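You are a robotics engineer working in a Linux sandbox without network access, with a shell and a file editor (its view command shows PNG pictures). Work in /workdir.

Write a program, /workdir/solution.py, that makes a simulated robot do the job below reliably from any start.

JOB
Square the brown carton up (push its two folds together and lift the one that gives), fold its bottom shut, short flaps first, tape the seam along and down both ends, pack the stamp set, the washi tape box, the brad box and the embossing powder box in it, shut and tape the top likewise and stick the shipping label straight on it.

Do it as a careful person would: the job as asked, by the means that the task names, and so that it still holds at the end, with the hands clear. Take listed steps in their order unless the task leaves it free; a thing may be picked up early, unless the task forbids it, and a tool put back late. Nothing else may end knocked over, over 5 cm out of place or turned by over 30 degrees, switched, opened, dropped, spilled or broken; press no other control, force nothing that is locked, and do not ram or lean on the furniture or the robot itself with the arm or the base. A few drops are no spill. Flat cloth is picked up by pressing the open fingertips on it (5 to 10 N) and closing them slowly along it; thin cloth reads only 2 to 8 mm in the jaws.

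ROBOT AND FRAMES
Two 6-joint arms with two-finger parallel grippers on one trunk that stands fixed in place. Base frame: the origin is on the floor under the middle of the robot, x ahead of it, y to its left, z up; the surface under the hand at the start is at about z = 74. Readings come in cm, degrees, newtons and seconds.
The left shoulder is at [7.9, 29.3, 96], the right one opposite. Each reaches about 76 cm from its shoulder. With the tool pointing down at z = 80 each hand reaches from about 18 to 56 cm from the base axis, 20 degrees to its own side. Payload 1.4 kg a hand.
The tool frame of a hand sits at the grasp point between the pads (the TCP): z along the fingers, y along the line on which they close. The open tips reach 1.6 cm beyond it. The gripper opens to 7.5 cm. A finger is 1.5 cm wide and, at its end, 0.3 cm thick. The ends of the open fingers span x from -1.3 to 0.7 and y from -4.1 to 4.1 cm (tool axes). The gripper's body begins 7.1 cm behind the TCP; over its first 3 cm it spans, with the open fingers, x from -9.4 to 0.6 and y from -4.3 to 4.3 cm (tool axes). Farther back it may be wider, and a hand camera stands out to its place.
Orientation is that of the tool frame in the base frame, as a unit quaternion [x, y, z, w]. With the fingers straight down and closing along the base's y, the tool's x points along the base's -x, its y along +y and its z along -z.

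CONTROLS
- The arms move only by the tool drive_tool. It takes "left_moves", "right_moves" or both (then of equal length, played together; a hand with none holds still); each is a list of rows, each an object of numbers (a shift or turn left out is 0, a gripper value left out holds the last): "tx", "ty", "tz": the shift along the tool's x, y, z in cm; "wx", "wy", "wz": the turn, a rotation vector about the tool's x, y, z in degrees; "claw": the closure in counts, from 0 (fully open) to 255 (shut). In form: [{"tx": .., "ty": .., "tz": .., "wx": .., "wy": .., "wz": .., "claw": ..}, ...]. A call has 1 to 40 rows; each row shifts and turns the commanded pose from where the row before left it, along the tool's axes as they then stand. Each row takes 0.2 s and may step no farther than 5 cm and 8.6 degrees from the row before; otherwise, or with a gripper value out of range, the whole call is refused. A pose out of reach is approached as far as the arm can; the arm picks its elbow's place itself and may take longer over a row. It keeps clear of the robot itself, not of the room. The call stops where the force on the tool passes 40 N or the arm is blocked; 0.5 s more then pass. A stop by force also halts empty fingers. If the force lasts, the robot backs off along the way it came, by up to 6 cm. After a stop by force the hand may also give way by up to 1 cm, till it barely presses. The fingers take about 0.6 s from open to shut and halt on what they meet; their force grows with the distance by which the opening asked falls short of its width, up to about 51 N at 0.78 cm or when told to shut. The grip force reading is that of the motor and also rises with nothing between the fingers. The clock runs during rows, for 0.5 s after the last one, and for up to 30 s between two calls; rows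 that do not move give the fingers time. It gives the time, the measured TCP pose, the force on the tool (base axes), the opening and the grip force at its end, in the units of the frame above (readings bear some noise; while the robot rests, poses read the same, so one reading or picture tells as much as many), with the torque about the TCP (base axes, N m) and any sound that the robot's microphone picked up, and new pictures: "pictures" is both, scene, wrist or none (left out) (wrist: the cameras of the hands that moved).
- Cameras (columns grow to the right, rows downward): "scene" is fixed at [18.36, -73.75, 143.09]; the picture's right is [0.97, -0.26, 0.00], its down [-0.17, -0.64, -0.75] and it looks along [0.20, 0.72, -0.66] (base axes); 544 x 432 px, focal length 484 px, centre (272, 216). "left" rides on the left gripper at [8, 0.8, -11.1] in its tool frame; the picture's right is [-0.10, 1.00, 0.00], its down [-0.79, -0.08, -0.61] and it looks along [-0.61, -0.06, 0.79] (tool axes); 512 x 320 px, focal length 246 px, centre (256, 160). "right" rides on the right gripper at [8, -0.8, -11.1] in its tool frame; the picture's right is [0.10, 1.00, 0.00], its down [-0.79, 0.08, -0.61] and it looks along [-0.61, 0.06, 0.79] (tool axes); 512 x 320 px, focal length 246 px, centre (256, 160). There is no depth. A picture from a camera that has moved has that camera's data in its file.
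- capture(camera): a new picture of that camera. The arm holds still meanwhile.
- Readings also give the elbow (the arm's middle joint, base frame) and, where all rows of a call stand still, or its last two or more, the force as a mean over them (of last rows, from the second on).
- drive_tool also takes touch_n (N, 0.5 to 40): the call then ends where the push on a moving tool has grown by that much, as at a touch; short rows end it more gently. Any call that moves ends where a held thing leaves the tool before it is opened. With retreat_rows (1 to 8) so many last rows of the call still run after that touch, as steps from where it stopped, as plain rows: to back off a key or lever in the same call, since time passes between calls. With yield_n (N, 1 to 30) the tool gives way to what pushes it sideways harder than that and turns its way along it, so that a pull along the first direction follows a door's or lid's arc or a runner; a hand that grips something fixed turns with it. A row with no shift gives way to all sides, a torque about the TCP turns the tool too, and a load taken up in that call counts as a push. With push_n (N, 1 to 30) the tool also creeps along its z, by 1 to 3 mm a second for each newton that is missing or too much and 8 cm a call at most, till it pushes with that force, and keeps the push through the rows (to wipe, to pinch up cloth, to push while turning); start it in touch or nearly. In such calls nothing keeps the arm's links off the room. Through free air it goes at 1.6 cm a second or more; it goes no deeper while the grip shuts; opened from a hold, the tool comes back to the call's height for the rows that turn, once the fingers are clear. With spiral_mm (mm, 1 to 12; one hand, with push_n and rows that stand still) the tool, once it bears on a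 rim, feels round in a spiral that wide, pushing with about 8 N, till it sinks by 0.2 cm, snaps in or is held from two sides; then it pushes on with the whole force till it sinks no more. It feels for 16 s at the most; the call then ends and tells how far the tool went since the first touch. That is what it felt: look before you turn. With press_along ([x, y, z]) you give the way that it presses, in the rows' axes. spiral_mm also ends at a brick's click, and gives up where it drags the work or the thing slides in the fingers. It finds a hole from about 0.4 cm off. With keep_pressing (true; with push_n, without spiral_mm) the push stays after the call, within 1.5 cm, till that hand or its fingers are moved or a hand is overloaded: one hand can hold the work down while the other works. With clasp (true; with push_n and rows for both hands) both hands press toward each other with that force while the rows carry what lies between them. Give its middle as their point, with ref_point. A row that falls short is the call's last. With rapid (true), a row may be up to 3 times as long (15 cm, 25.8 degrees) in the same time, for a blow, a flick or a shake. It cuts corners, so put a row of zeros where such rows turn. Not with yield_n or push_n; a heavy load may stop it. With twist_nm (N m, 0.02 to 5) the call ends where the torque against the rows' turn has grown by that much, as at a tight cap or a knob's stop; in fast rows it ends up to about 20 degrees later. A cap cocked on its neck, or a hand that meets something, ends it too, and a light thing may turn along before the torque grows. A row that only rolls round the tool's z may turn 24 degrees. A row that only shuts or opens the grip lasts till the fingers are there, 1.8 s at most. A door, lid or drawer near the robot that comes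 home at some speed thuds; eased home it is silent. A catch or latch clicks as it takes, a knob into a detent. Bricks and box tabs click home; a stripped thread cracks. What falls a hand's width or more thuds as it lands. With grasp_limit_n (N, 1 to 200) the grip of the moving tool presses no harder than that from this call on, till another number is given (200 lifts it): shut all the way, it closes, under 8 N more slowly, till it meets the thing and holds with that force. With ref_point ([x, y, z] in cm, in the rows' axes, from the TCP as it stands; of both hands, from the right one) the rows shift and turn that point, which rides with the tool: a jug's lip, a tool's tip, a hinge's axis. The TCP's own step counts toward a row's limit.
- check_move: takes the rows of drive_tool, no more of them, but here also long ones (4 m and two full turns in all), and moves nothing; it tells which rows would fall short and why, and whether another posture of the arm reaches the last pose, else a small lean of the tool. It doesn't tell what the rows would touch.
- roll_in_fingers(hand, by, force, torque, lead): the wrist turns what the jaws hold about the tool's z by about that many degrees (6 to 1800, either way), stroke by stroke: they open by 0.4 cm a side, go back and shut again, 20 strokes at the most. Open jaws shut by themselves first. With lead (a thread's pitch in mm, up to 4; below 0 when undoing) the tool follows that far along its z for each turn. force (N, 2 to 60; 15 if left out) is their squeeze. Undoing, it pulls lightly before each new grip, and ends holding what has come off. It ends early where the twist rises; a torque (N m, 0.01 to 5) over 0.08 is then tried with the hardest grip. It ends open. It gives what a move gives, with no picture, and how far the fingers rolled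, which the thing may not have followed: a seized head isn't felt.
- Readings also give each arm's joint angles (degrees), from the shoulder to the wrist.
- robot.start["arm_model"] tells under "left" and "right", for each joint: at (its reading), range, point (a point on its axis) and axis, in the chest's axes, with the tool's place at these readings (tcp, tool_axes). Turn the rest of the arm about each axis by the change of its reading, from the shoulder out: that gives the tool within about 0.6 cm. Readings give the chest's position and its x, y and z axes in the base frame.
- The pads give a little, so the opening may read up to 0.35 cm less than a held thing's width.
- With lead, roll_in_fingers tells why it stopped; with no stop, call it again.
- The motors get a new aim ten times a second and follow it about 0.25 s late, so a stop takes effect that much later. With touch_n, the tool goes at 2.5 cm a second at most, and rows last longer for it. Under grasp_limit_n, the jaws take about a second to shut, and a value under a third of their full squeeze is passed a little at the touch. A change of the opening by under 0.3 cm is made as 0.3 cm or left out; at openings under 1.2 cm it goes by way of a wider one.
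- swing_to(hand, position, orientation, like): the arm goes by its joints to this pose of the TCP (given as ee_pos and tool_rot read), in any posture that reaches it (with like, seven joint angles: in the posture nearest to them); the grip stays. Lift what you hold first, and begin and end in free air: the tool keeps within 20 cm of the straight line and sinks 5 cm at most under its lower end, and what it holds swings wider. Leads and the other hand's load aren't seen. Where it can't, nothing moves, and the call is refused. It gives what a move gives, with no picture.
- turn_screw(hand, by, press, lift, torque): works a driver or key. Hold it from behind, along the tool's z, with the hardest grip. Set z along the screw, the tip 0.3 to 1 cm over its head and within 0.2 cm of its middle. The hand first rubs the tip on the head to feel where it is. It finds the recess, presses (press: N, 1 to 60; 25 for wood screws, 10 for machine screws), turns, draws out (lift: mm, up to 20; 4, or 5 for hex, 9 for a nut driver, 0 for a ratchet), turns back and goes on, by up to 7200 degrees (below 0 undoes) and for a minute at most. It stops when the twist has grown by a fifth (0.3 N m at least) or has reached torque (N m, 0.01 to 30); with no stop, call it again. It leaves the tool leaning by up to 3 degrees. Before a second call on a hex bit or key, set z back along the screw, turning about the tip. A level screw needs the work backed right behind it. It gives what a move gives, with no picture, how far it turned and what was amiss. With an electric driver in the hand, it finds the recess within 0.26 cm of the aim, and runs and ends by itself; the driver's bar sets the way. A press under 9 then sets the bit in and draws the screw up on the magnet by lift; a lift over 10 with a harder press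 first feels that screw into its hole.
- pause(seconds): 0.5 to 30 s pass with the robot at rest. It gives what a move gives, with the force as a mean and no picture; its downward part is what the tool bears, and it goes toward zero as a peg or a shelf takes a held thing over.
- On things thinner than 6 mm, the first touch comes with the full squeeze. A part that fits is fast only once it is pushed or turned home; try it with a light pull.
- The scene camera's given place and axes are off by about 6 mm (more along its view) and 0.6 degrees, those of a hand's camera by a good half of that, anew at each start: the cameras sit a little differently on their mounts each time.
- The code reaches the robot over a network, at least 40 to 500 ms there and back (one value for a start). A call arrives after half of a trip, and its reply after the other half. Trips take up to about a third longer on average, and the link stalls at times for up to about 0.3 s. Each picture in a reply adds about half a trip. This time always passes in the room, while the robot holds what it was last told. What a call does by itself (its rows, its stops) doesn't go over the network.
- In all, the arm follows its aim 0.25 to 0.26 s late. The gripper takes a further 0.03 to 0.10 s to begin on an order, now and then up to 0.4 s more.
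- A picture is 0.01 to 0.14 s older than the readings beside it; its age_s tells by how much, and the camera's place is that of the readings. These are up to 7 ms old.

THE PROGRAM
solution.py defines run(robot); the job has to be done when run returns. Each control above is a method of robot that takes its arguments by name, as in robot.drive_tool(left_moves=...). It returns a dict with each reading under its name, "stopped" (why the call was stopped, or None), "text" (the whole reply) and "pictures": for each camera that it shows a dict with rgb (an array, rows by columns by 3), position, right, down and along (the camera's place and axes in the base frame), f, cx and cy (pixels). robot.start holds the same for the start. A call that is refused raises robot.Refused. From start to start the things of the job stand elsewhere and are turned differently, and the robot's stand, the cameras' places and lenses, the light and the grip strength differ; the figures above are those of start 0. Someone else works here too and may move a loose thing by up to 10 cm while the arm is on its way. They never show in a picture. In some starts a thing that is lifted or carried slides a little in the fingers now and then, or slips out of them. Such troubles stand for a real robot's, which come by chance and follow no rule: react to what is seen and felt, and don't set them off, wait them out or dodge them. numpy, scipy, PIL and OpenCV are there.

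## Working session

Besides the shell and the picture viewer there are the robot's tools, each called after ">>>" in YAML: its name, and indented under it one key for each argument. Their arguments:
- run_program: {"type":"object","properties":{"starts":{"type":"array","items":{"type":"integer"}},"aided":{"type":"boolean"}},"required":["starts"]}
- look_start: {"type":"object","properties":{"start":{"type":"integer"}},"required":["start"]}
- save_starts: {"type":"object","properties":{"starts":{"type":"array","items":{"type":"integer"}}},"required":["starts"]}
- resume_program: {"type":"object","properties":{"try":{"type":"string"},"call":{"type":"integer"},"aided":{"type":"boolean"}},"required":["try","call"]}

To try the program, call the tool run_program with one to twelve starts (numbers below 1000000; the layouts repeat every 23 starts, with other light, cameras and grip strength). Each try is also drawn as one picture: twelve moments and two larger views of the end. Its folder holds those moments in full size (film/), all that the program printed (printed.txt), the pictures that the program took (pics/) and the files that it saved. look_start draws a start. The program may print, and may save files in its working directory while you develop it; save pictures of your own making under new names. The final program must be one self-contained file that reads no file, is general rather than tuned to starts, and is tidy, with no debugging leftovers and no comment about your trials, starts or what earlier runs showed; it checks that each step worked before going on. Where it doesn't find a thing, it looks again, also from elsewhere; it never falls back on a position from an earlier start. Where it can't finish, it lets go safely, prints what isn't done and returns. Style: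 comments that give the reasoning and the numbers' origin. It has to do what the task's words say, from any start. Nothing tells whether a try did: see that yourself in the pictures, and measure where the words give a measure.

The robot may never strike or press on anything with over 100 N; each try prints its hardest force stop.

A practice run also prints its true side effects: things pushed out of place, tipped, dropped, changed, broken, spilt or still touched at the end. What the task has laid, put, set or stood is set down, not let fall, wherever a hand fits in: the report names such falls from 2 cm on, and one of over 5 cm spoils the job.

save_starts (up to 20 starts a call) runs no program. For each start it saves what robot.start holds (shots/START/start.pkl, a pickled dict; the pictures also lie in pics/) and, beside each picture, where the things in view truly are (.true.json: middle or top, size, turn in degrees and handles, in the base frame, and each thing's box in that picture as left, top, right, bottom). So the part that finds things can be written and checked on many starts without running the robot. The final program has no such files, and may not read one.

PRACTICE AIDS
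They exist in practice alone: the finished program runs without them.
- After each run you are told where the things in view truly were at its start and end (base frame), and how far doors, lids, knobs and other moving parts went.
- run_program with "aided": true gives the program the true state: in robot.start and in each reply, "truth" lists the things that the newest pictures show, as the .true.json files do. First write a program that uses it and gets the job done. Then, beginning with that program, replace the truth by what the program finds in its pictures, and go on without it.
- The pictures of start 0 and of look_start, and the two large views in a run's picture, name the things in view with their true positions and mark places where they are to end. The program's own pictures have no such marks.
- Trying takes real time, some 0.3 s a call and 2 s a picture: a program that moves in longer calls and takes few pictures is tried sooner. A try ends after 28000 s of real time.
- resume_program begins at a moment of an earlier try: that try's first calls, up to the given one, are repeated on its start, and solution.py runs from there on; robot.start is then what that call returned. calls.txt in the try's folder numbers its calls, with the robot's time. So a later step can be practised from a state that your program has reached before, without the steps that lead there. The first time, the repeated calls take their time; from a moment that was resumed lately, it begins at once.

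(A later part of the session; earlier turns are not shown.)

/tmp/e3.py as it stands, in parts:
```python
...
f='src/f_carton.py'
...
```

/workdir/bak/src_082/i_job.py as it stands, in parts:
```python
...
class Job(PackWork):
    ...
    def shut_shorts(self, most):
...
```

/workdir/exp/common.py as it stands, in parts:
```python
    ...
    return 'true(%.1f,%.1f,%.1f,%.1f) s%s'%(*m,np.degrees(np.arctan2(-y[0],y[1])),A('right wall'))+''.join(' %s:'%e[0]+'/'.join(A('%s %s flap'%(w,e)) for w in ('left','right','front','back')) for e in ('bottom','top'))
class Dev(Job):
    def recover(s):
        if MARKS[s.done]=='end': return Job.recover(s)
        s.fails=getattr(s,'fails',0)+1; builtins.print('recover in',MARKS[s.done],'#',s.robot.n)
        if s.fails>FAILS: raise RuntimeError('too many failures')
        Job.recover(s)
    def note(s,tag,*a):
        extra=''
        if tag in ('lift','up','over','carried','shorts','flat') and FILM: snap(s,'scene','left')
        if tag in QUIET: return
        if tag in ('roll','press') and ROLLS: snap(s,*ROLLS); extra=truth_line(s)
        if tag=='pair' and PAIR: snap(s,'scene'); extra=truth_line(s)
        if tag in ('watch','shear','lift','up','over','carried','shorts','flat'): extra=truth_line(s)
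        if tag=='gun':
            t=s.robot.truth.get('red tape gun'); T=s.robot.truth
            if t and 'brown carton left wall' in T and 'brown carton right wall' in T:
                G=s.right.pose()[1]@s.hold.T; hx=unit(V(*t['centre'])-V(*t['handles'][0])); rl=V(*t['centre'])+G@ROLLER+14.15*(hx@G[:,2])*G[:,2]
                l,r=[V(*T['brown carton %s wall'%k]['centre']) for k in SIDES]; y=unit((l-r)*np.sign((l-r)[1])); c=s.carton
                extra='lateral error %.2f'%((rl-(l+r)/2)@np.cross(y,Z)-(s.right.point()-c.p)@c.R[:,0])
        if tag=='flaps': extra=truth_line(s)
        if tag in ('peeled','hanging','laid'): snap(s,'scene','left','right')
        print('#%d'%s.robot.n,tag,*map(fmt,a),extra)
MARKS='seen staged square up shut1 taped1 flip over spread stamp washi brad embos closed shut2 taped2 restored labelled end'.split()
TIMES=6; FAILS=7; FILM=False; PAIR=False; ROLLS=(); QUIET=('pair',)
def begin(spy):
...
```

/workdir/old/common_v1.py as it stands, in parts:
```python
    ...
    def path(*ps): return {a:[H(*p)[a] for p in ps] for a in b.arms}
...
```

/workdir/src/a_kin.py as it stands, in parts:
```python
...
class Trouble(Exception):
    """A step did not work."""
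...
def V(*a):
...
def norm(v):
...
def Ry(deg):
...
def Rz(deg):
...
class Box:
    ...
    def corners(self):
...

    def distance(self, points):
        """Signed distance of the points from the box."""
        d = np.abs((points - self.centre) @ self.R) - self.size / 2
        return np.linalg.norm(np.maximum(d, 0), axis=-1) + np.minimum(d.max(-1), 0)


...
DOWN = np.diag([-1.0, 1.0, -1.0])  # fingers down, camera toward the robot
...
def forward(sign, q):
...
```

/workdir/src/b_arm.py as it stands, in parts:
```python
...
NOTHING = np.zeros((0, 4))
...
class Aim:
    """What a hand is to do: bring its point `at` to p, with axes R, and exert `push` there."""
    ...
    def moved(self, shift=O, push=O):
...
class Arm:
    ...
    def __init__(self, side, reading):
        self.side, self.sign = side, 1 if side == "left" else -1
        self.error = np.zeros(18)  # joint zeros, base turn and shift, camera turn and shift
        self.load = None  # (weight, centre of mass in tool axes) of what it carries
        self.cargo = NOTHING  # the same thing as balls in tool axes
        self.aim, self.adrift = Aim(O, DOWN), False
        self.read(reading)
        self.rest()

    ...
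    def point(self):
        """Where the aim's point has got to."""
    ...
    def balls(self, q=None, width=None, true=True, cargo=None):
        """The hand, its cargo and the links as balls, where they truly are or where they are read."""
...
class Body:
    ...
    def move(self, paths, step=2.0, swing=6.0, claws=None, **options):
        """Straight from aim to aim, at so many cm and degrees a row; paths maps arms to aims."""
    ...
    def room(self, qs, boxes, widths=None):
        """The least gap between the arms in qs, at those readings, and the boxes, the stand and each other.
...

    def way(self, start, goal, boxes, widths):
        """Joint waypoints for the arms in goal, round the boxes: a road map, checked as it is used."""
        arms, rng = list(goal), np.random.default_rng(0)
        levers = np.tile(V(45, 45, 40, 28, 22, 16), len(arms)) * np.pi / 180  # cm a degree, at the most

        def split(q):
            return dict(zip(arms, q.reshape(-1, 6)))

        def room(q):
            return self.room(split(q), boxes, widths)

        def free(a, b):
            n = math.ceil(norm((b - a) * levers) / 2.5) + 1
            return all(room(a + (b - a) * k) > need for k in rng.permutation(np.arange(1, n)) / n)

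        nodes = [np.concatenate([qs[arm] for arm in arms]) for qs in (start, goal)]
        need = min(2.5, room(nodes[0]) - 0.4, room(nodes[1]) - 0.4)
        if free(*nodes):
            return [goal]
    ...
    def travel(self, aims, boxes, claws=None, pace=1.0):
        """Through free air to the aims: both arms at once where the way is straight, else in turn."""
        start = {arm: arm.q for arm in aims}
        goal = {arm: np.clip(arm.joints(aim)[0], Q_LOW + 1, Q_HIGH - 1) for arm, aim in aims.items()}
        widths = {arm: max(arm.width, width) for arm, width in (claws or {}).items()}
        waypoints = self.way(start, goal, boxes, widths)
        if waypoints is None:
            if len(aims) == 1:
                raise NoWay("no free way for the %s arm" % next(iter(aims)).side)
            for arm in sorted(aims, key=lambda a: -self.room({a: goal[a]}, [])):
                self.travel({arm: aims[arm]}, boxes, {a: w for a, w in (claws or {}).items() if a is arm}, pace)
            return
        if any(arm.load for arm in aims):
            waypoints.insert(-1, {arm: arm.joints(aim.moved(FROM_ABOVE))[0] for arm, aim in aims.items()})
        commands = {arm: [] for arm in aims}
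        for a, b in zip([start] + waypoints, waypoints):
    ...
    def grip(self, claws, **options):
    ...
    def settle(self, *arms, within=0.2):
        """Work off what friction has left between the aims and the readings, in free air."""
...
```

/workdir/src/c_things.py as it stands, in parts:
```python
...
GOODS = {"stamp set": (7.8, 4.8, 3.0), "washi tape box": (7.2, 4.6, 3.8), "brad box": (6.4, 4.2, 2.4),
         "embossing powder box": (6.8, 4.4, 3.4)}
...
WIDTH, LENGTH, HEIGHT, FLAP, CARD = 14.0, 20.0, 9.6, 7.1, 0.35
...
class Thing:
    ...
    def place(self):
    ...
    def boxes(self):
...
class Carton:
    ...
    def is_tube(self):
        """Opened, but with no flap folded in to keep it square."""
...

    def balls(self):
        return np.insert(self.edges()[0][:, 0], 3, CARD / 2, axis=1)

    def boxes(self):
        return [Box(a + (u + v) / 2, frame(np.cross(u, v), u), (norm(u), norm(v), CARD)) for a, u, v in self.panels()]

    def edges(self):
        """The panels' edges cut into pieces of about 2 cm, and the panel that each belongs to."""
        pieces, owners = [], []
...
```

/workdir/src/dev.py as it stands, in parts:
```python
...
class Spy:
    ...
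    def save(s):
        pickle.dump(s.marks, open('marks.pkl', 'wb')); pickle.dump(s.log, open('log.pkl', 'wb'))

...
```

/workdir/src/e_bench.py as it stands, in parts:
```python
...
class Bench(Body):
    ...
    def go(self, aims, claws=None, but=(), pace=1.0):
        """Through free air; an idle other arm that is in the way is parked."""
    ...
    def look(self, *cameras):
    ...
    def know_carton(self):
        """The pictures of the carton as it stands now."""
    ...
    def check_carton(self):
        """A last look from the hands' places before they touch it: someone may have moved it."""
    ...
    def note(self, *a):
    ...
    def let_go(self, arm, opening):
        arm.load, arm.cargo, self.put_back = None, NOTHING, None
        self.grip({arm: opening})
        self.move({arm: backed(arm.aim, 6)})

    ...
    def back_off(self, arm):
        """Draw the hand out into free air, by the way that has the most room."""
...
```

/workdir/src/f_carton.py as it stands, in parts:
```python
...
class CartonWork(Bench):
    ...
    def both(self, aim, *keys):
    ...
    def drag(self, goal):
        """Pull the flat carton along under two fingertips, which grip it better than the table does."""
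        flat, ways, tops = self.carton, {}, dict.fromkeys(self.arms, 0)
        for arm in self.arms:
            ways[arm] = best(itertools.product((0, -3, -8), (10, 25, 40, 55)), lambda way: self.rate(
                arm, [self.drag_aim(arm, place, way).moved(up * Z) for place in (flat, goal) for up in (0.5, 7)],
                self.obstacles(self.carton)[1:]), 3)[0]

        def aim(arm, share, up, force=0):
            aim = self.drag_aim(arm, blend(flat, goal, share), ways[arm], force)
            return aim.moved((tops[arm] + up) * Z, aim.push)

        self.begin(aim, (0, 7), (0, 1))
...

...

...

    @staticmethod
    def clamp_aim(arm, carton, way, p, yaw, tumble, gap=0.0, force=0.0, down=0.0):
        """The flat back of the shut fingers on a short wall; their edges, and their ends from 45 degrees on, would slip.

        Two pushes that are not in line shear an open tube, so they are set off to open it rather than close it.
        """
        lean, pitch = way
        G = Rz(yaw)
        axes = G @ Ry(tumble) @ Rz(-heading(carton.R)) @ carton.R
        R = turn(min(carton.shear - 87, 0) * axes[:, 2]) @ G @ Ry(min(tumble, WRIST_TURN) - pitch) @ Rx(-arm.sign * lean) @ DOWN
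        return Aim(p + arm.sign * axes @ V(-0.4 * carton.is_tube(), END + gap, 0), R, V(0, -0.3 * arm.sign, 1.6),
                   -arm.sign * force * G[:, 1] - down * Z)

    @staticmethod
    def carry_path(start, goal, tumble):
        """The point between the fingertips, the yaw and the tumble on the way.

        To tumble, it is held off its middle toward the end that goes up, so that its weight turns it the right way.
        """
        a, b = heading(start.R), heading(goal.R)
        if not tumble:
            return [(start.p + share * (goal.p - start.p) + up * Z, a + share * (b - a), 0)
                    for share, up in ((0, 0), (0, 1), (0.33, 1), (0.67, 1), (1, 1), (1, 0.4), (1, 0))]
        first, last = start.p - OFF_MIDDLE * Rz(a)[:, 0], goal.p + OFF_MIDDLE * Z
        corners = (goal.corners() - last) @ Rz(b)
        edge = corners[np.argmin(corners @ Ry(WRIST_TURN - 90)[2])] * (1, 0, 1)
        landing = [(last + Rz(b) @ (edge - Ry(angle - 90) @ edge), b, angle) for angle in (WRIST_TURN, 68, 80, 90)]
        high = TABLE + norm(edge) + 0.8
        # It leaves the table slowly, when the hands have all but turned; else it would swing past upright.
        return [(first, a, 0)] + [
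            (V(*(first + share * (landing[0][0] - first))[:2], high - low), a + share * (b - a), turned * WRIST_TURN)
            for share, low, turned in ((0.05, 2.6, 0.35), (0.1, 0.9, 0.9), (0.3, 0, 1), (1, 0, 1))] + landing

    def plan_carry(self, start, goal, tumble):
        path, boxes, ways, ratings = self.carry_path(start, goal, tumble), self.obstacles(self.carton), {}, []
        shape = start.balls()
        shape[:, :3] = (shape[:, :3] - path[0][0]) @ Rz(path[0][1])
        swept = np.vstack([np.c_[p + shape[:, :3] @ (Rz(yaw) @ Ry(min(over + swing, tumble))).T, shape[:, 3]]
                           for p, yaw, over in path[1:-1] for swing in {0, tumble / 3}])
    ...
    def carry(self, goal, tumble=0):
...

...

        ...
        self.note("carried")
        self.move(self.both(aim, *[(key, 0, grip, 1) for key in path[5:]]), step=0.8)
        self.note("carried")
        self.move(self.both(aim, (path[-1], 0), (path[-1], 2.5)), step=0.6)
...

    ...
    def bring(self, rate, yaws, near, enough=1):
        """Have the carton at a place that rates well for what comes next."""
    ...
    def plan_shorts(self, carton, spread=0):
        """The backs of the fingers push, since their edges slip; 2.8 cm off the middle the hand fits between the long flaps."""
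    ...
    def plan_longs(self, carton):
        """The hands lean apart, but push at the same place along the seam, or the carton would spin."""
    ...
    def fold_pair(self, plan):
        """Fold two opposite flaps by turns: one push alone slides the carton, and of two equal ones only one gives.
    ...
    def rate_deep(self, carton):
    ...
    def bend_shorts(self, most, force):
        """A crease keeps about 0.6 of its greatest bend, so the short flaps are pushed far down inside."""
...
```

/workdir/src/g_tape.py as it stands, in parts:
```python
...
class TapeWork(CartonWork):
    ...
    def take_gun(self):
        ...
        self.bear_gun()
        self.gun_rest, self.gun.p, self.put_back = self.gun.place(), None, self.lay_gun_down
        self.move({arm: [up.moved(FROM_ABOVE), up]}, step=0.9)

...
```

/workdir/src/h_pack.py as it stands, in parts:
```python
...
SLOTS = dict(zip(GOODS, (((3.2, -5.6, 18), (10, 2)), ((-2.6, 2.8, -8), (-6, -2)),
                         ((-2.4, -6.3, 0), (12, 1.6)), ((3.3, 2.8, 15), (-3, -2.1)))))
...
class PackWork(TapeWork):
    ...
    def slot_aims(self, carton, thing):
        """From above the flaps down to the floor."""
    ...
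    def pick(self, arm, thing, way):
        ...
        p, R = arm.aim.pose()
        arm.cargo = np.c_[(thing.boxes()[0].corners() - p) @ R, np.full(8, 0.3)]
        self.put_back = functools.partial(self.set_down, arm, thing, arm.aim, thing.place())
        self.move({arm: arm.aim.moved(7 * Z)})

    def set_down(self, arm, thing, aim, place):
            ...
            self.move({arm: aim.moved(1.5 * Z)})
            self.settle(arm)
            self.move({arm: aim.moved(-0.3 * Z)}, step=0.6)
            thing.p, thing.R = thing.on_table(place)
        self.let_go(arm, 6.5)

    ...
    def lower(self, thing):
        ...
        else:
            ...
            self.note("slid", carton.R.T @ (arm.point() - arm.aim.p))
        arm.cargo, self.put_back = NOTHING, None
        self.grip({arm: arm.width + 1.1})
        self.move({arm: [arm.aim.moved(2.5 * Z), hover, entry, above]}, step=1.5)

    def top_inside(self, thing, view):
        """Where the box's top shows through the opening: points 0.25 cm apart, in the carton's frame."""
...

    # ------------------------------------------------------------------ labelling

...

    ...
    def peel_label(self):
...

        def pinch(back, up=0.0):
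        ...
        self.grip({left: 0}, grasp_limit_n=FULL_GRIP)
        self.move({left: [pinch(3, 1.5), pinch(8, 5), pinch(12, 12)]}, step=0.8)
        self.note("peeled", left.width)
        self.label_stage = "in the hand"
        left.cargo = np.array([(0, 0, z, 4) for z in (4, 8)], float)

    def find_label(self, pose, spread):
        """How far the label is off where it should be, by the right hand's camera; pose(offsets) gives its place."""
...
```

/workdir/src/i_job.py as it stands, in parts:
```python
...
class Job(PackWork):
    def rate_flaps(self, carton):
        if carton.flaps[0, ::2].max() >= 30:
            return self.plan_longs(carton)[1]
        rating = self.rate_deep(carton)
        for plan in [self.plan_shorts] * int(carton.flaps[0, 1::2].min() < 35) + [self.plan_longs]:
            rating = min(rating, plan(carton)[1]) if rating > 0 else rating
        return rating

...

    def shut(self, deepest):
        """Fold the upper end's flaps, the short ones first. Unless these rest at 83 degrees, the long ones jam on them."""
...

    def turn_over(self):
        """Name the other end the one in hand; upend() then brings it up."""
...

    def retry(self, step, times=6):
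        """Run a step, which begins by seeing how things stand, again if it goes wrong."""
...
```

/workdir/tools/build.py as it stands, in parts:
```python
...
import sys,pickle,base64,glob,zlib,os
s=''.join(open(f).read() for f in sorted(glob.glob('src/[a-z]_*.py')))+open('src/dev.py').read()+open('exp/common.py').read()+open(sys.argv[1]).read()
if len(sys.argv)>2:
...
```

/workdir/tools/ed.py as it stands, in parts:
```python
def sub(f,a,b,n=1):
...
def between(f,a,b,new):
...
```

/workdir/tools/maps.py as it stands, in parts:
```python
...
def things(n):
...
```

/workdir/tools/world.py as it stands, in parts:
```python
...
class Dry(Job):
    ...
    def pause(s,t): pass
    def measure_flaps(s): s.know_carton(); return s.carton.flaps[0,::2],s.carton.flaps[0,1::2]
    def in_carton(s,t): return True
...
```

```bash
cd /workdir && cat > /tmp/e8.py <<'EOF'
exec(open('tools/ed.py').read())
# --- travel: little room only near a tight end
sub('src/b_arm.py','''    def way(self, start, goal, boxes, widths):
        """Joint waypoints for the arms in goal, round the boxes: a road map, checked as it is used."""
''','''    def way(self, start, goal, boxes, widths, slope):
        """Joint waypoints for the arms in goal, round the boxes: a road map, checked as it is used.

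        It keeps 2.5 cm clear. Where the start or the goal has less, the gap has to widen from there by the slope.
        """
''')
sub('src/b_arm.py','''        def free(a, b):
            n = math.ceil(norm((b - a) * levers) / 2.5) + 1
            return all(room(a + (b - a) * k) > need for k in rng.permutation(np.arange(1, n)) / n)

        nodes = [np.concatenate([qs[arm] for arm in arms]) for qs in (start, goal)]
        need = min(2.5, room(nodes[0]) - 0.4, room(nodes[1]) - 0.4)
''','''        def clear(q):
            return room(q) > min(2.5, *(gap + slope * norm((q - end) * levers) for end, gap in ends))

        def free(a, b):
            n = math.ceil(norm((b - a) * levers) / 2.5) + 1
            return all(clear(a + (b - a) * k) for k in rng.permutation(np.arange(1, n)) / n)

        nodes = [np.concatenate([qs[arm] for arm in arms]) for qs in (start, goal)]
        ends = [(q, room(q) - 0.4) for q in nodes]
''')
sub('src/b_arm.py','''        waypoints = self.way(start, goal, boxes, widths)
        if waypoints is None:
''','''        waypoints = self.way(start, goal, boxes, widths, 0.1)
        if waypoints is None and len(aims) == 1:
            waypoints = self.way(start, goal, boxes, widths, 0)
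        if waypoints is None:
''')
# --- jaws that hold a thing which still stands on the table
sub('src/b_arm.py','''        self.cargo = NOTHING  # the same thing as balls in tool axes
''','''        self.cargo = NOTHING  # the same thing as balls in tool axes
        self.release = None  # the opening that frees a thing in the jaws which is still on the table
''')
sub('src/e_bench.py','''        self.settle(arm)
        self.grip({arm: 0}, grasp_limit_n=squeeze)
''','''        self.settle(arm)
        arm.release = opening
        self.grip({arm: 0}, grasp_limit_n=squeeze)
''')
sub('src/e_bench.py','''        arm.load, arm.cargo, self.put_back = None, NOTHING, None
        self.grip({arm: opening})
''','''        arm.load, arm.cargo, arm.release, self.put_back = None, NOTHING, opening, None
        self.grip({arm: opening})
        arm.release = None
''')
sub('src/e_bench.py','''        for arm in self.arms:
            self.back_off(arm)
''','''        for arm in self.arms:
            if arm.release:
                self.let_go(arm, arm.release)
            self.back_off(arm)
''')
sub('src/g_tape.py','''        self.gun_rest, self.gun.p, self.put_back = self.gun.place(), None, self.lay_gun_down
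''','''        self.gun_rest, self.gun.p, self.put_back, arm.release = self.gun.place(), None, self.lay_gun_down, None
''')
sub('src/h_pack.py','''        arm.cargo = np.c_[(thing.boxes()[0].corners() - p) @ R, np.full(8, 0.3)]
        self.put_back = functools.partial(self.set_down, arm, thing, arm.aim, thing.place())
''','''        balls = thing.boxes()[0].balls()
        arm.cargo, arm.release = np.c_[(balls[:, :3] - p) @ R, balls[:, 3]], None
        self.put_back = functools.partial(self.set_down, arm, thing, arm.aim, thing.place())
''')
sub('src/a_kin.py','''    def distance(self, points):
''','''    def balls(self):
        """Its corners, and six balls (x, y, z, radius) that fill it so that no sheet of card passes between those."""
        radius = self.size[2] / 2
        inner = np.array(list(itertools.product((-1, 0, 1), (-1, 1), (0,)))) * (self.size / 2 - radius)
        return np.c_[np.vstack([self.corners(), self.centre + inner @ self.R.T]), [0.3] * 8 + [radius] * 6]

    def distance(self, points):
''')
sub('src/h_pack.py','''        arm.cargo, self.put_back = NOTHING, None
        self.grip({arm: arm.width + 1.1})
''','''        arm.cargo, self.put_back, arm.release = NOTHING, None, arm.width + 1.1
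        self.grip({arm: arm.release})
        arm.release = None
''')
# --- label
sub('src/h_pack.py','''        self.move({left: [pinch(3, 1.5), pinch(8, 5), pinch(12, 12)]}, step=0.8)
        self.note("peeled", left.width)
        self.label_stage = "in the hand"
''','''        self.label_stage = "in the hand"
        self.move({left: [pinch(3, 1.5), pinch(8, 5), pinch(12, 12)]}, step=0.8)
        self.note("peeled", left.width)
''')
# --- carry
sub('src/f_carton.py','''        self.move(self.both(aim, *[(key, 0, grip, 1) for key in path[5:]]), step=0.8)
''','''        with contextlib.suppress(Stopped):  # once the carton stands, a stretched arm that presses on counts as blocked
            self.move(self.both(aim, *[(key, 0, grip, 1) for key in path[5:]]), step=0.8)
''')
# --- shove with two fingertips
between('src/h_pack.py','    @staticmethod\n    def shove_aim','    # ------------------------------------------------------------------ labelling','''    @staticmethod
    def shove_aim(carton, thing, x, y, up=0.0):
        """The fingers' straight edges on a box's left end, leaning so that the slanted ones clear the wall."""
        z, tilt = CARD + 2 * thing.height - HEIGHT / 2 - 0.9 + up, 0.6 * SLOTS[thing.name][0][2]
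        return Aim(carton.p + carton.R @ V(x, y, z), carton.R @ Ry(-tilt) @ Rz(90) @ Ry(-3 - 4.3 * y) @ DOWN, V(0.7, 0, 1.6))

    def close_up(self):
        """Shove the tall boxes up to the low ones, so that the left short flap can pass them."""
        self.know_carton()
        arm, carton, goods = self.right, self.carton, [self.things[name] for name in GOODS]
        for tall, low in ((goods[1], goods[2]), (goods[3], goods[0])):
            above = self.slot_aims(carton, tall)[0].moved(-2 * carton.R[:, 1])
            home = GOODS[tall.name][0] + GOODS[low.name][0] - LENGTH / 2
            self.go({arm: above}, {arm: 0})
            self.check_carton()
            # Each time the fingers come down farther behind the box and are sent farther on: the soft arm lags by 1 cm.
            for beyond, past in ((0.7, 0.4), (1.1, 1), (1.5, 1.6), (1.1, 1.6)):
                top, x, end = self.top_inside(tall, self.look(arm)[0]), SLOTS[tall.name][0][0], 6.4
                if len(top) > 30:
                    least, most = np.quantile(top, (0.03, 0.97), axis=0)
                    x, end = np.clip((least[0] + most[0]) / 2, -3.4, 3.4), most[1] + 0.2
                self.note("end", tall, x, end, len(top))
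                if end < home + 0.6:
                    break
                aim, start = functools.partial(self.shove_aim, carton, tall, x), min(end + beyond, 7.7)
                # Two tips, one near each corner, keep the box straight; a single one would spin it.
                self.move({arm: [aim(start - 1, 9), aim(start, 2)]}, step=1.5, claws={arm: 2.7})
                self.settle(arm)
                self.move({arm: aim(start)}, step=0.6)
                self.note("down", carton.R.T @ (arm.point() - arm.aim.p))
                self.move({arm: aim(home - past)}, step=0.5)
                self.note("shoved", carton.R.T @ (arm.point() - arm.aim.p))
                self.move({arm: [aim(home + 1), aim(home + 1.5, 9)]}, step=1.5)
                self.move({arm: above}, claws={arm: 0})
                self.settle(arm)
        self.watched = []

''')
# --- shut
between('src/i_job.py','    def rate_flaps','    def measure_flaps','''    def rate_flaps(self, carton):
        rating = self.rate_deep(carton)
        for plan in [self.plan_shorts] * int(carton.flaps[0, 1::2].min() < 35) + [self.plan_longs]:
            rating = min(rating, plan(carton)[1]) if rating > 0 else rating
        return rating

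''')
between('src/i_job.py','    def shut(self','    def turn_over','''    def shut_shorts(self, deepest):
        """Unless the short flaps rest at 83 degrees or more, the long ones jam on them."""
        self.bring(self.rate_flaps, (15, 25, 5), V(41, -14))
        if self.measure_flaps()[1].min() < 35:
            self.fold_pair(self.plan_shorts(self.carton))
            if self.measure_flaps()[1].min() < 30:
                raise Trouble("a short flap has not been folded")
        for force in (4, 6, 8):  # a flap that catches on a box's corner has to shove it aside
            self.bring(self.rate_deep, (15, 25, 5), V(41, -14), -0.3)
            self.bend_shorts(deepest, force)
            shorts = self.measure_flaps()[1]
            if shorts.min() > 85:
                break
        if shorts.min() < 72:
            raise Trouble("a short flap springs back too far")

    def shut(self, deepest):
        """Fold the upper end's flaps, the short ones first."""
        longs = self.measure_flaps()[0]
        if longs.min() > 40:
            return
        if longs.max() < 30:
            self.shut_shorts(deepest)
        self.bring(lambda carton: self.plan_longs(carton)[1], (15, 25, 5), V(41, -14), 0)
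        self.fold_pair(self.plan_longs(self.carton))
        if self.measure_flaps()[0].min() < 30:
            raise Trouble("a long flap has not been folded")

''')
sub('src/i_job.py','def retry(self, step, times=6):','def retry(self, step, times=10):')
# --- dev logging
sub('exp/common.py','''class Dev(Job):
''','''LAGS=[]
class Dev(Job):
    def read(s,reply):
        Job.read(s,reply)
        LAGS.append(dict(n=s.robot.n,stopped=reply.get('stopped'),where='.'.join(f.name for f in traceback.extract_stack()[-7:-1] if f.name not in ('send','play','move')),arms=[dict(lag=forward(a.sign,a.sent)[0]-forward(a.sign,a.reading)[0],push=a.aim.push,F=reply[a.side+'_contact_force'],q=a.reading,sent=a.sent) for a in s.arms]))
''')
sub('exp/common.py',"if tag=='pair' and PAIR:","if tag=='pair' and (PAIR or s.carton.is_tube()):")
sub('exp/common.py',"TIMES=6; FAILS=7;","TIMES=7; FAILS=9;")
sub('src/dev.py',"pickle.dump(s.marks, open('marks.pkl', 'wb'));","pickle.dump(LAGS, open('lags.pkl', 'wb')); pickle.dump(s.marks, open('marks.pkl', 'wb'));")
EOF
python /tmp/e8.py && python tools/build.py exp/full.py && export OMP_NUM_THREADS=1 OPENBLAS_NUM_THREADS=1 && (time python tools/world.py 3,20,6,9 2>&1 | cut -c1-400)
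```

```text
3 ok 31s calls 520 rows 4566 pics 151 | AGAIN no room at the carton's folds | drag C(34,-14,-0) | bring -1.2 C(38,-16,5) 2.4 | bring -11.7 C(42,-18,35) 3.0 | bring -1.5 C(40,-14,-5) 3.4 | bring 0.1 C(40,-24,15) 2.0 | bring -0.1 C(42,-22,35) 3.3
20 ok 33s calls 514 rows 4605 pics 145 | bring -74.9 C(42,-14,15) 3.2 | bring -0.2 C(42,-18,35) 3.0 | bring -1.5 C(40,-14,-5) 3.4 | bring -34.5 C(42,-14,15) 3.5 | bring -0.1 C(42,-22,35) 3.3
6 ok 31s calls 508 rows 4536 pics 148 | bring -8.6 C(42,-16,-5) 2.5 | bring -59.3 C(40,-14,15) 2.7 | bring -1.1 C(42,-18,35) 3.0 | bring -1.5 C(40,-14,-5) 3.4 | bring 0.1 C(40,-22,15) 2.1 | bring -0.1 C(42,-22,35) 3.3
9 ok 32s calls 529 rows 4670 pics 158 | drag C(42,-26,-0) | bring -47.0 C(44,-18,15) 2.3 | bring -0.1 C(44,-18,35) 4.0 | bring -34.5 C(40,-20,-5) 2.5 | bring -0.4 C(42,-20,-5) 3.1 | bring 0.1 C(42,-28,15) 2.2 | bring -34.5 C(42,-14,15) 3.5 | bring -0.1 C(42,-22,35) 3.3
real	1m5.944s
user	2m7.309s
sys	0m0.124s
```

```bash
cd /workdir && ls src exp tools bak && wc -l src/*.py solution.py && cat exp/common.py exp/full.py src/dev.py
```

```text
bak:
final_130.py
src_072
src_082
src_085
src_089
src_096
src_099
src_101
src_110
src_111
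src_121
src_129
src_130

exp:
common.py
e1.py
e10.py
e11.py
e12.py
e13.py
e14.py
e15.py
e16.py
e17.py
e2.py
e20.py
e21.py
e22.py
e23.py
e24.py
e25.py
e26.py
e27.py
e28.py
e29.py
e3.py
e30.py
e31.py
e32.py
e4.py
e5.py
e6.py
e7.py
e8.py
e9.py
full.py
n1.py
p1.py
p2.py
p3.py
p4.py
r1.py
r2.py
r3.py
r4.py

src:
a_kin.py
arm0.py
b_arm.py
c_things.py
d_see.py
dev.py
e_bench.py
f_carton.py
g_tape.py
h_pack.py
i_job.py
kin.py

tools:
brief.sh
build.py
cls.py
crop.py
dry.py
ed.py
final.py
fitkin.py
fp.py
inside.py
last.sh
layouts.json
layouts.py
lib.py
maps.py
mont.py
out.sh
pics.py
rect.py
stiff.py
truecam.py
world.py
   176 src/a_kin.py
   142 src/arm0.py
   382 src/b_arm.py
   135 src/c_things.py
   302 src/d_see.py
    85 src/dev.py
   422 src/e_bench.py
   508 src/f_carton.py
   357 src/g_tape.py
   380 src/h_pack.py
   109 src/i_job.py
   119 src/kin.py
  2908 solution.py
  6025 total

def fmt(a):
    if isinstance(a,Carton): return 'C(%.1f,%.1f,%.1f s%.0f)'%(*a.p[:2],heading(a.R),a.shear)
    if isinstance(a,Thing): return a.name[:5]
    if isinstance(a,(float,np.floating)): return '%.2g'%a if abs(a)<1 else '%.1f'%a
    if isinstance(a,np.ndarray): return '['+' '.join('%.1f'%x for x in a.ravel())+']'
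    if isinstance(a,(tuple,list)): return '('+' '.join(map(fmt,a))+')'
    return str(a)
def truth_line(b):
    T=b.robot.truth
    if 'brown carton left wall' not in T or 'brown carton right wall' not in T: return ''
    l,r=[V(*T['brown carton %s wall'%s]['centre']) for s in SIDES]; y=(l-r)*np.sign((l-r)[1]); m=(l+r)/2
    A=lambda n:'%.0f'%T['brown carton '+n]['now'] if 'brown carton '+n in T else '?'
    return 'true(%.1f,%.1f,%.1f,%.1f) s%s'%(*m,np.degrees(np.arctan2(-y[0],y[1])),A('right wall'))+''.join(' %s:'%e[0]+'/'.join(A('%s %s flap'%(w,e)) for w in ('left','right','front','back')) for e in ('bottom','top'))
LAGS=[]
class Dev(Job):
    def read(s,reply):
        Job.read(s,reply)
        LAGS.append(dict(n=s.robot.n,stopped=reply.get('stopped'),where='.'.join(f.name for f in traceback.extract_stack()[-7:-1] if f.name not in ('send','play','move')),arms=[dict(lag=forward(a.sign,a.sent)[0]-forward(a.sign,a.reading)[0],push=a.aim.push,F=reply[a.side+'_contact_force'],q=a.reading,sent=a.sent) for a in s.arms]))
    def recover(s):
        if MARKS[s.done]=='end': return Job.recover(s)
        s.fails=getattr(s,'fails',0)+1; builtins.print('recover in',MARKS[s.done],'#',s.robot.n)
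        if s.fails>FAILS: raise RuntimeError('too many failures')
        Job.recover(s)
    def note(s,tag,*a):
        extra=''
        if tag in ('lift','up','over','carried','shorts','flat') and FILM: snap(s,'scene','left')
        if tag in QUIET: return
        if tag in ('roll','press') and ROLLS: snap(s,*ROLLS); extra=truth_line(s)
        if tag=='pair' and (PAIR or s.carton.is_tube()): snap(s,'scene'); extra=truth_line(s)
        if tag in ('watch','shear','lift','up','over','carried','shorts','flat'): extra=truth_line(s)
        if tag=='gun':
            t=s.robot.truth.get('red tape gun'); T=s.robot.truth
            if t and 'brown carton left wall' in T and 'brown carton right wall' in T:
                G=s.right.pose()[1]@s.hold.T; hx=unit(V(*t['centre'])-V(*t['handles'][0])); rl=V(*t['centre'])+G@ROLLER+14.15*(hx@G[:,2])*G[:,2]
                l,r=[V(*T['brown carton %s wall'%k]['centre']) for k in SIDES]; y=unit((l-r)*np.sign((l-r)[1])); c=s.carton
                extra='lateral error %.2f'%((rl-(l+r)/2)@np.cross(y,Z)-(s.right.point()-c.p)@c.R[:,0])
        if tag=='flaps': extra=truth_line(s)
        if tag in ('peeled','hanging','laid'): snap(s,'scene','left','right')
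        print('#%d'%s.robot.n,tag,*map(fmt,a),extra)
MARKS='seen staged square up shut1 taped1 flip over spread stamp washi brad embos closed shut2 taped2 restored labelled end'.split()
TIMES=7; FAILS=9; FILM=False; PAIR=False; ROLLS=(); QUIET=('pair',)
def begin(spy):
    b=Dev(spy); b.done=0; return b
def steps(b,last=None,first=None):
    if first: b.done=MARKS.index(first)
    for name,(_,step) in list(zip(MARKS,b.steps()))[b.done:]:
        t=time.time(); c=time.process_time(); b.retry(step,TIMES); b.done+=1; print('   real %.0f s cpu %.0f'%(time.time()-t,time.process_time()-c),end=' '); b.robot.mark(name,b)
        if name==last: break
QUIET=()
def main(b):
    steps(b)

# ------------------------------------------------------------------ dev only
import pickle, base64, zlib, traceback, time
np.set_printoptions(precision=2, suppress=True, linewidth=200)
RESUME = None
import builtins
LOG = open('log.txt', 'w', buffering=1)
def print(*a, **k): builtins.print(*a, file=LOG, **k)
CAL = None

def enc(o, memo):
    if isinstance(o, Spy): return ('__spy__',)
    if isinstance(o, functools.partial): return ('__partial__', enc(o.func, memo), enc(o.args, memo))
    if type(o).__name__ == 'method': return ('__method__', enc(o.__self__, memo), o.__name__)
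    if isinstance(o, (list, tuple)) and not hasattr(o, '_fields'): return type(o)(enc(x, memo) for x in o)
    if isinstance(o, dict): return ('__dict__', [(enc(k, memo), enc(v, memo)) for k, v in o.items()])
    if type(o).__name__ in globals() and globals()[type(o).__name__] is type(o) and hasattr(o, '__dict__'):
        if id(o) in memo: return ('__ref__', id(o))
        memo[id(o)] = 1
        return ('__obj__', id(o), type(o).__name__, enc({k: v for k, v in o.__dict__.items() if not k.startswith('_')}, memo))
    return o

def dec(o, memo, spy):
    if isinstance(o, tuple) and len(o) and isinstance(o[0], str):
        if o[0] == '__spy__': return spy
        if o[0] == '__partial__': return functools.partial(dec(o[1], memo, spy), *dec(o[2], memo, spy))
        if o[0] == '__method__': return getattr(dec(o[1], memo, spy), o[2])
        if o[0] == '__dict__': return {dec(k, memo, spy): dec(v, memo, spy) for k, v in o[1]}
        if o[0] == '__ref__': return memo[o[1]]
        if o[0] == '__obj__':
            memo[o[1]] = x = object.__new__(globals()[o[2]]); x.__dict__.update(dec(o[3], memo, spy), **(dict(_blobs={}, _ridges={}) if o[2] == 'View' else {})); return x
    if isinstance(o, (list, tuple)): return type(o)(dec(x, memo, spy) for x in o)
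    if isinstance(o, dict): return {k: dec(v, memo, spy) for k, v in o.items()}
    return o

class Spy:
    def __init__(s, robot):
        s.r = robot; s.start = robot.start; s.Refused = robot.Refused; s.n = 0; s.truth = {}; s.marks = {}; s.log = []; s.last = {}
        s.take(robot.start, 'start')
    def take(s, r, tag):
        if 'left_ee_pos' in r: s.last = {k: v for k, v in r.items() if k not in ('pictures', 'truth', 'text')}
        for t in r.get('truth') or []: s.truth[t['name']] = t
        if r.get('pictures'):
            pics = {k: dict(v, rgb=cv2.imencode('.png', v['rgb'])[1]) for k, v in r['pictures'].items()}
            s.log.append(dict(n=s.n, tag=tag, pictures=pics, truth=r.get('truth'), last=s.last))
        if r.get('stopped') or 'short' in r.get('text', '') or 'sound' in r.get('text', '') or 'heard' in r.get('text', ''):
            print('   >>#%d' % s.n, [l[:230] for l in r['text'].split('\n') if not l.startswith(('left_', 'right_', 'chest', 'time_s', 'right joints', 'left joints', 'pictures', 'stops so'))])
        return r
    def __getattr__(s, name):
        f = getattr(s.r, name)
        def call(**k):
            r = f(**k); s.n += 1
            return s.take(r, k.get('camera', name))
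        return call
    def mark(s, name, state):
        s.marks[name] = zlib.compress(pickle.dumps(dict(n=s.n, truth=s.truth, last=s.last, state=enc(state, {}))))
        print('MARK', name, s.n, 't', s.last.get('time_s'))
    def resume(s):
        d = pickle.loads(zlib.decompress(base64.b64decode(RESUME))); s.n, s.truth, s.last = d['n'], d['truth'], d['last']
        return dec(d['state'], {}, s)
    def save(s):
        pickle.dump(LAGS, open('lags.pkl', 'wb')); pickle.dump(s.marks, open('marks.pkl', 'wb')); pickle.dump(s.log, open('log.pkl', 'wb'))

def tell(b, *arms, tag=''):
    for a in arms or b.arms:
        print('#%d' % b.robot.n, tag, a.side[0], 'aim', np.round(a.aim.p, 1), 'err', a.point() - a.aim.p, np.round(rotvec(a.pose()[1] @ a.aim.R.T), 1), 'push', np.round(a.push(), 1), 'w', a.width, 'q', np.round(a.q).astype(int))

def snap(b, *cams):
    for c in cams: b.robot.capture(camera=c)

def angles(b, *cams):
    snap(b, *cams); T = b.robot.truth
    print('#%d   ang' % b.robot.n, ' '.join(f"{''.join(w[0] for w in n.split()[2:])}={t['now']:.0f}" for n, t in sorted(T.items()) if 'now' in t and not n.endswith(('back wall', 'left wall'))), [v for k, v in T.get('brown carton', {}).items() if k in ('centre', 'yaw', 'tilt')])

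def run(robot):
    spy = Spy(robot); b = None
    try:
        b = spy.resume() if RESUME else begin(spy)
        main(b)
    except Exception:
        print(traceback.format_exc()[-700:]); builtins.print('FAILED', b.done, traceback.format_exc()[-90:])
        for c in ('scene', 'left', 'right'): robot.capture(camera=c)
    finally:
        pass
        spy.save()
```

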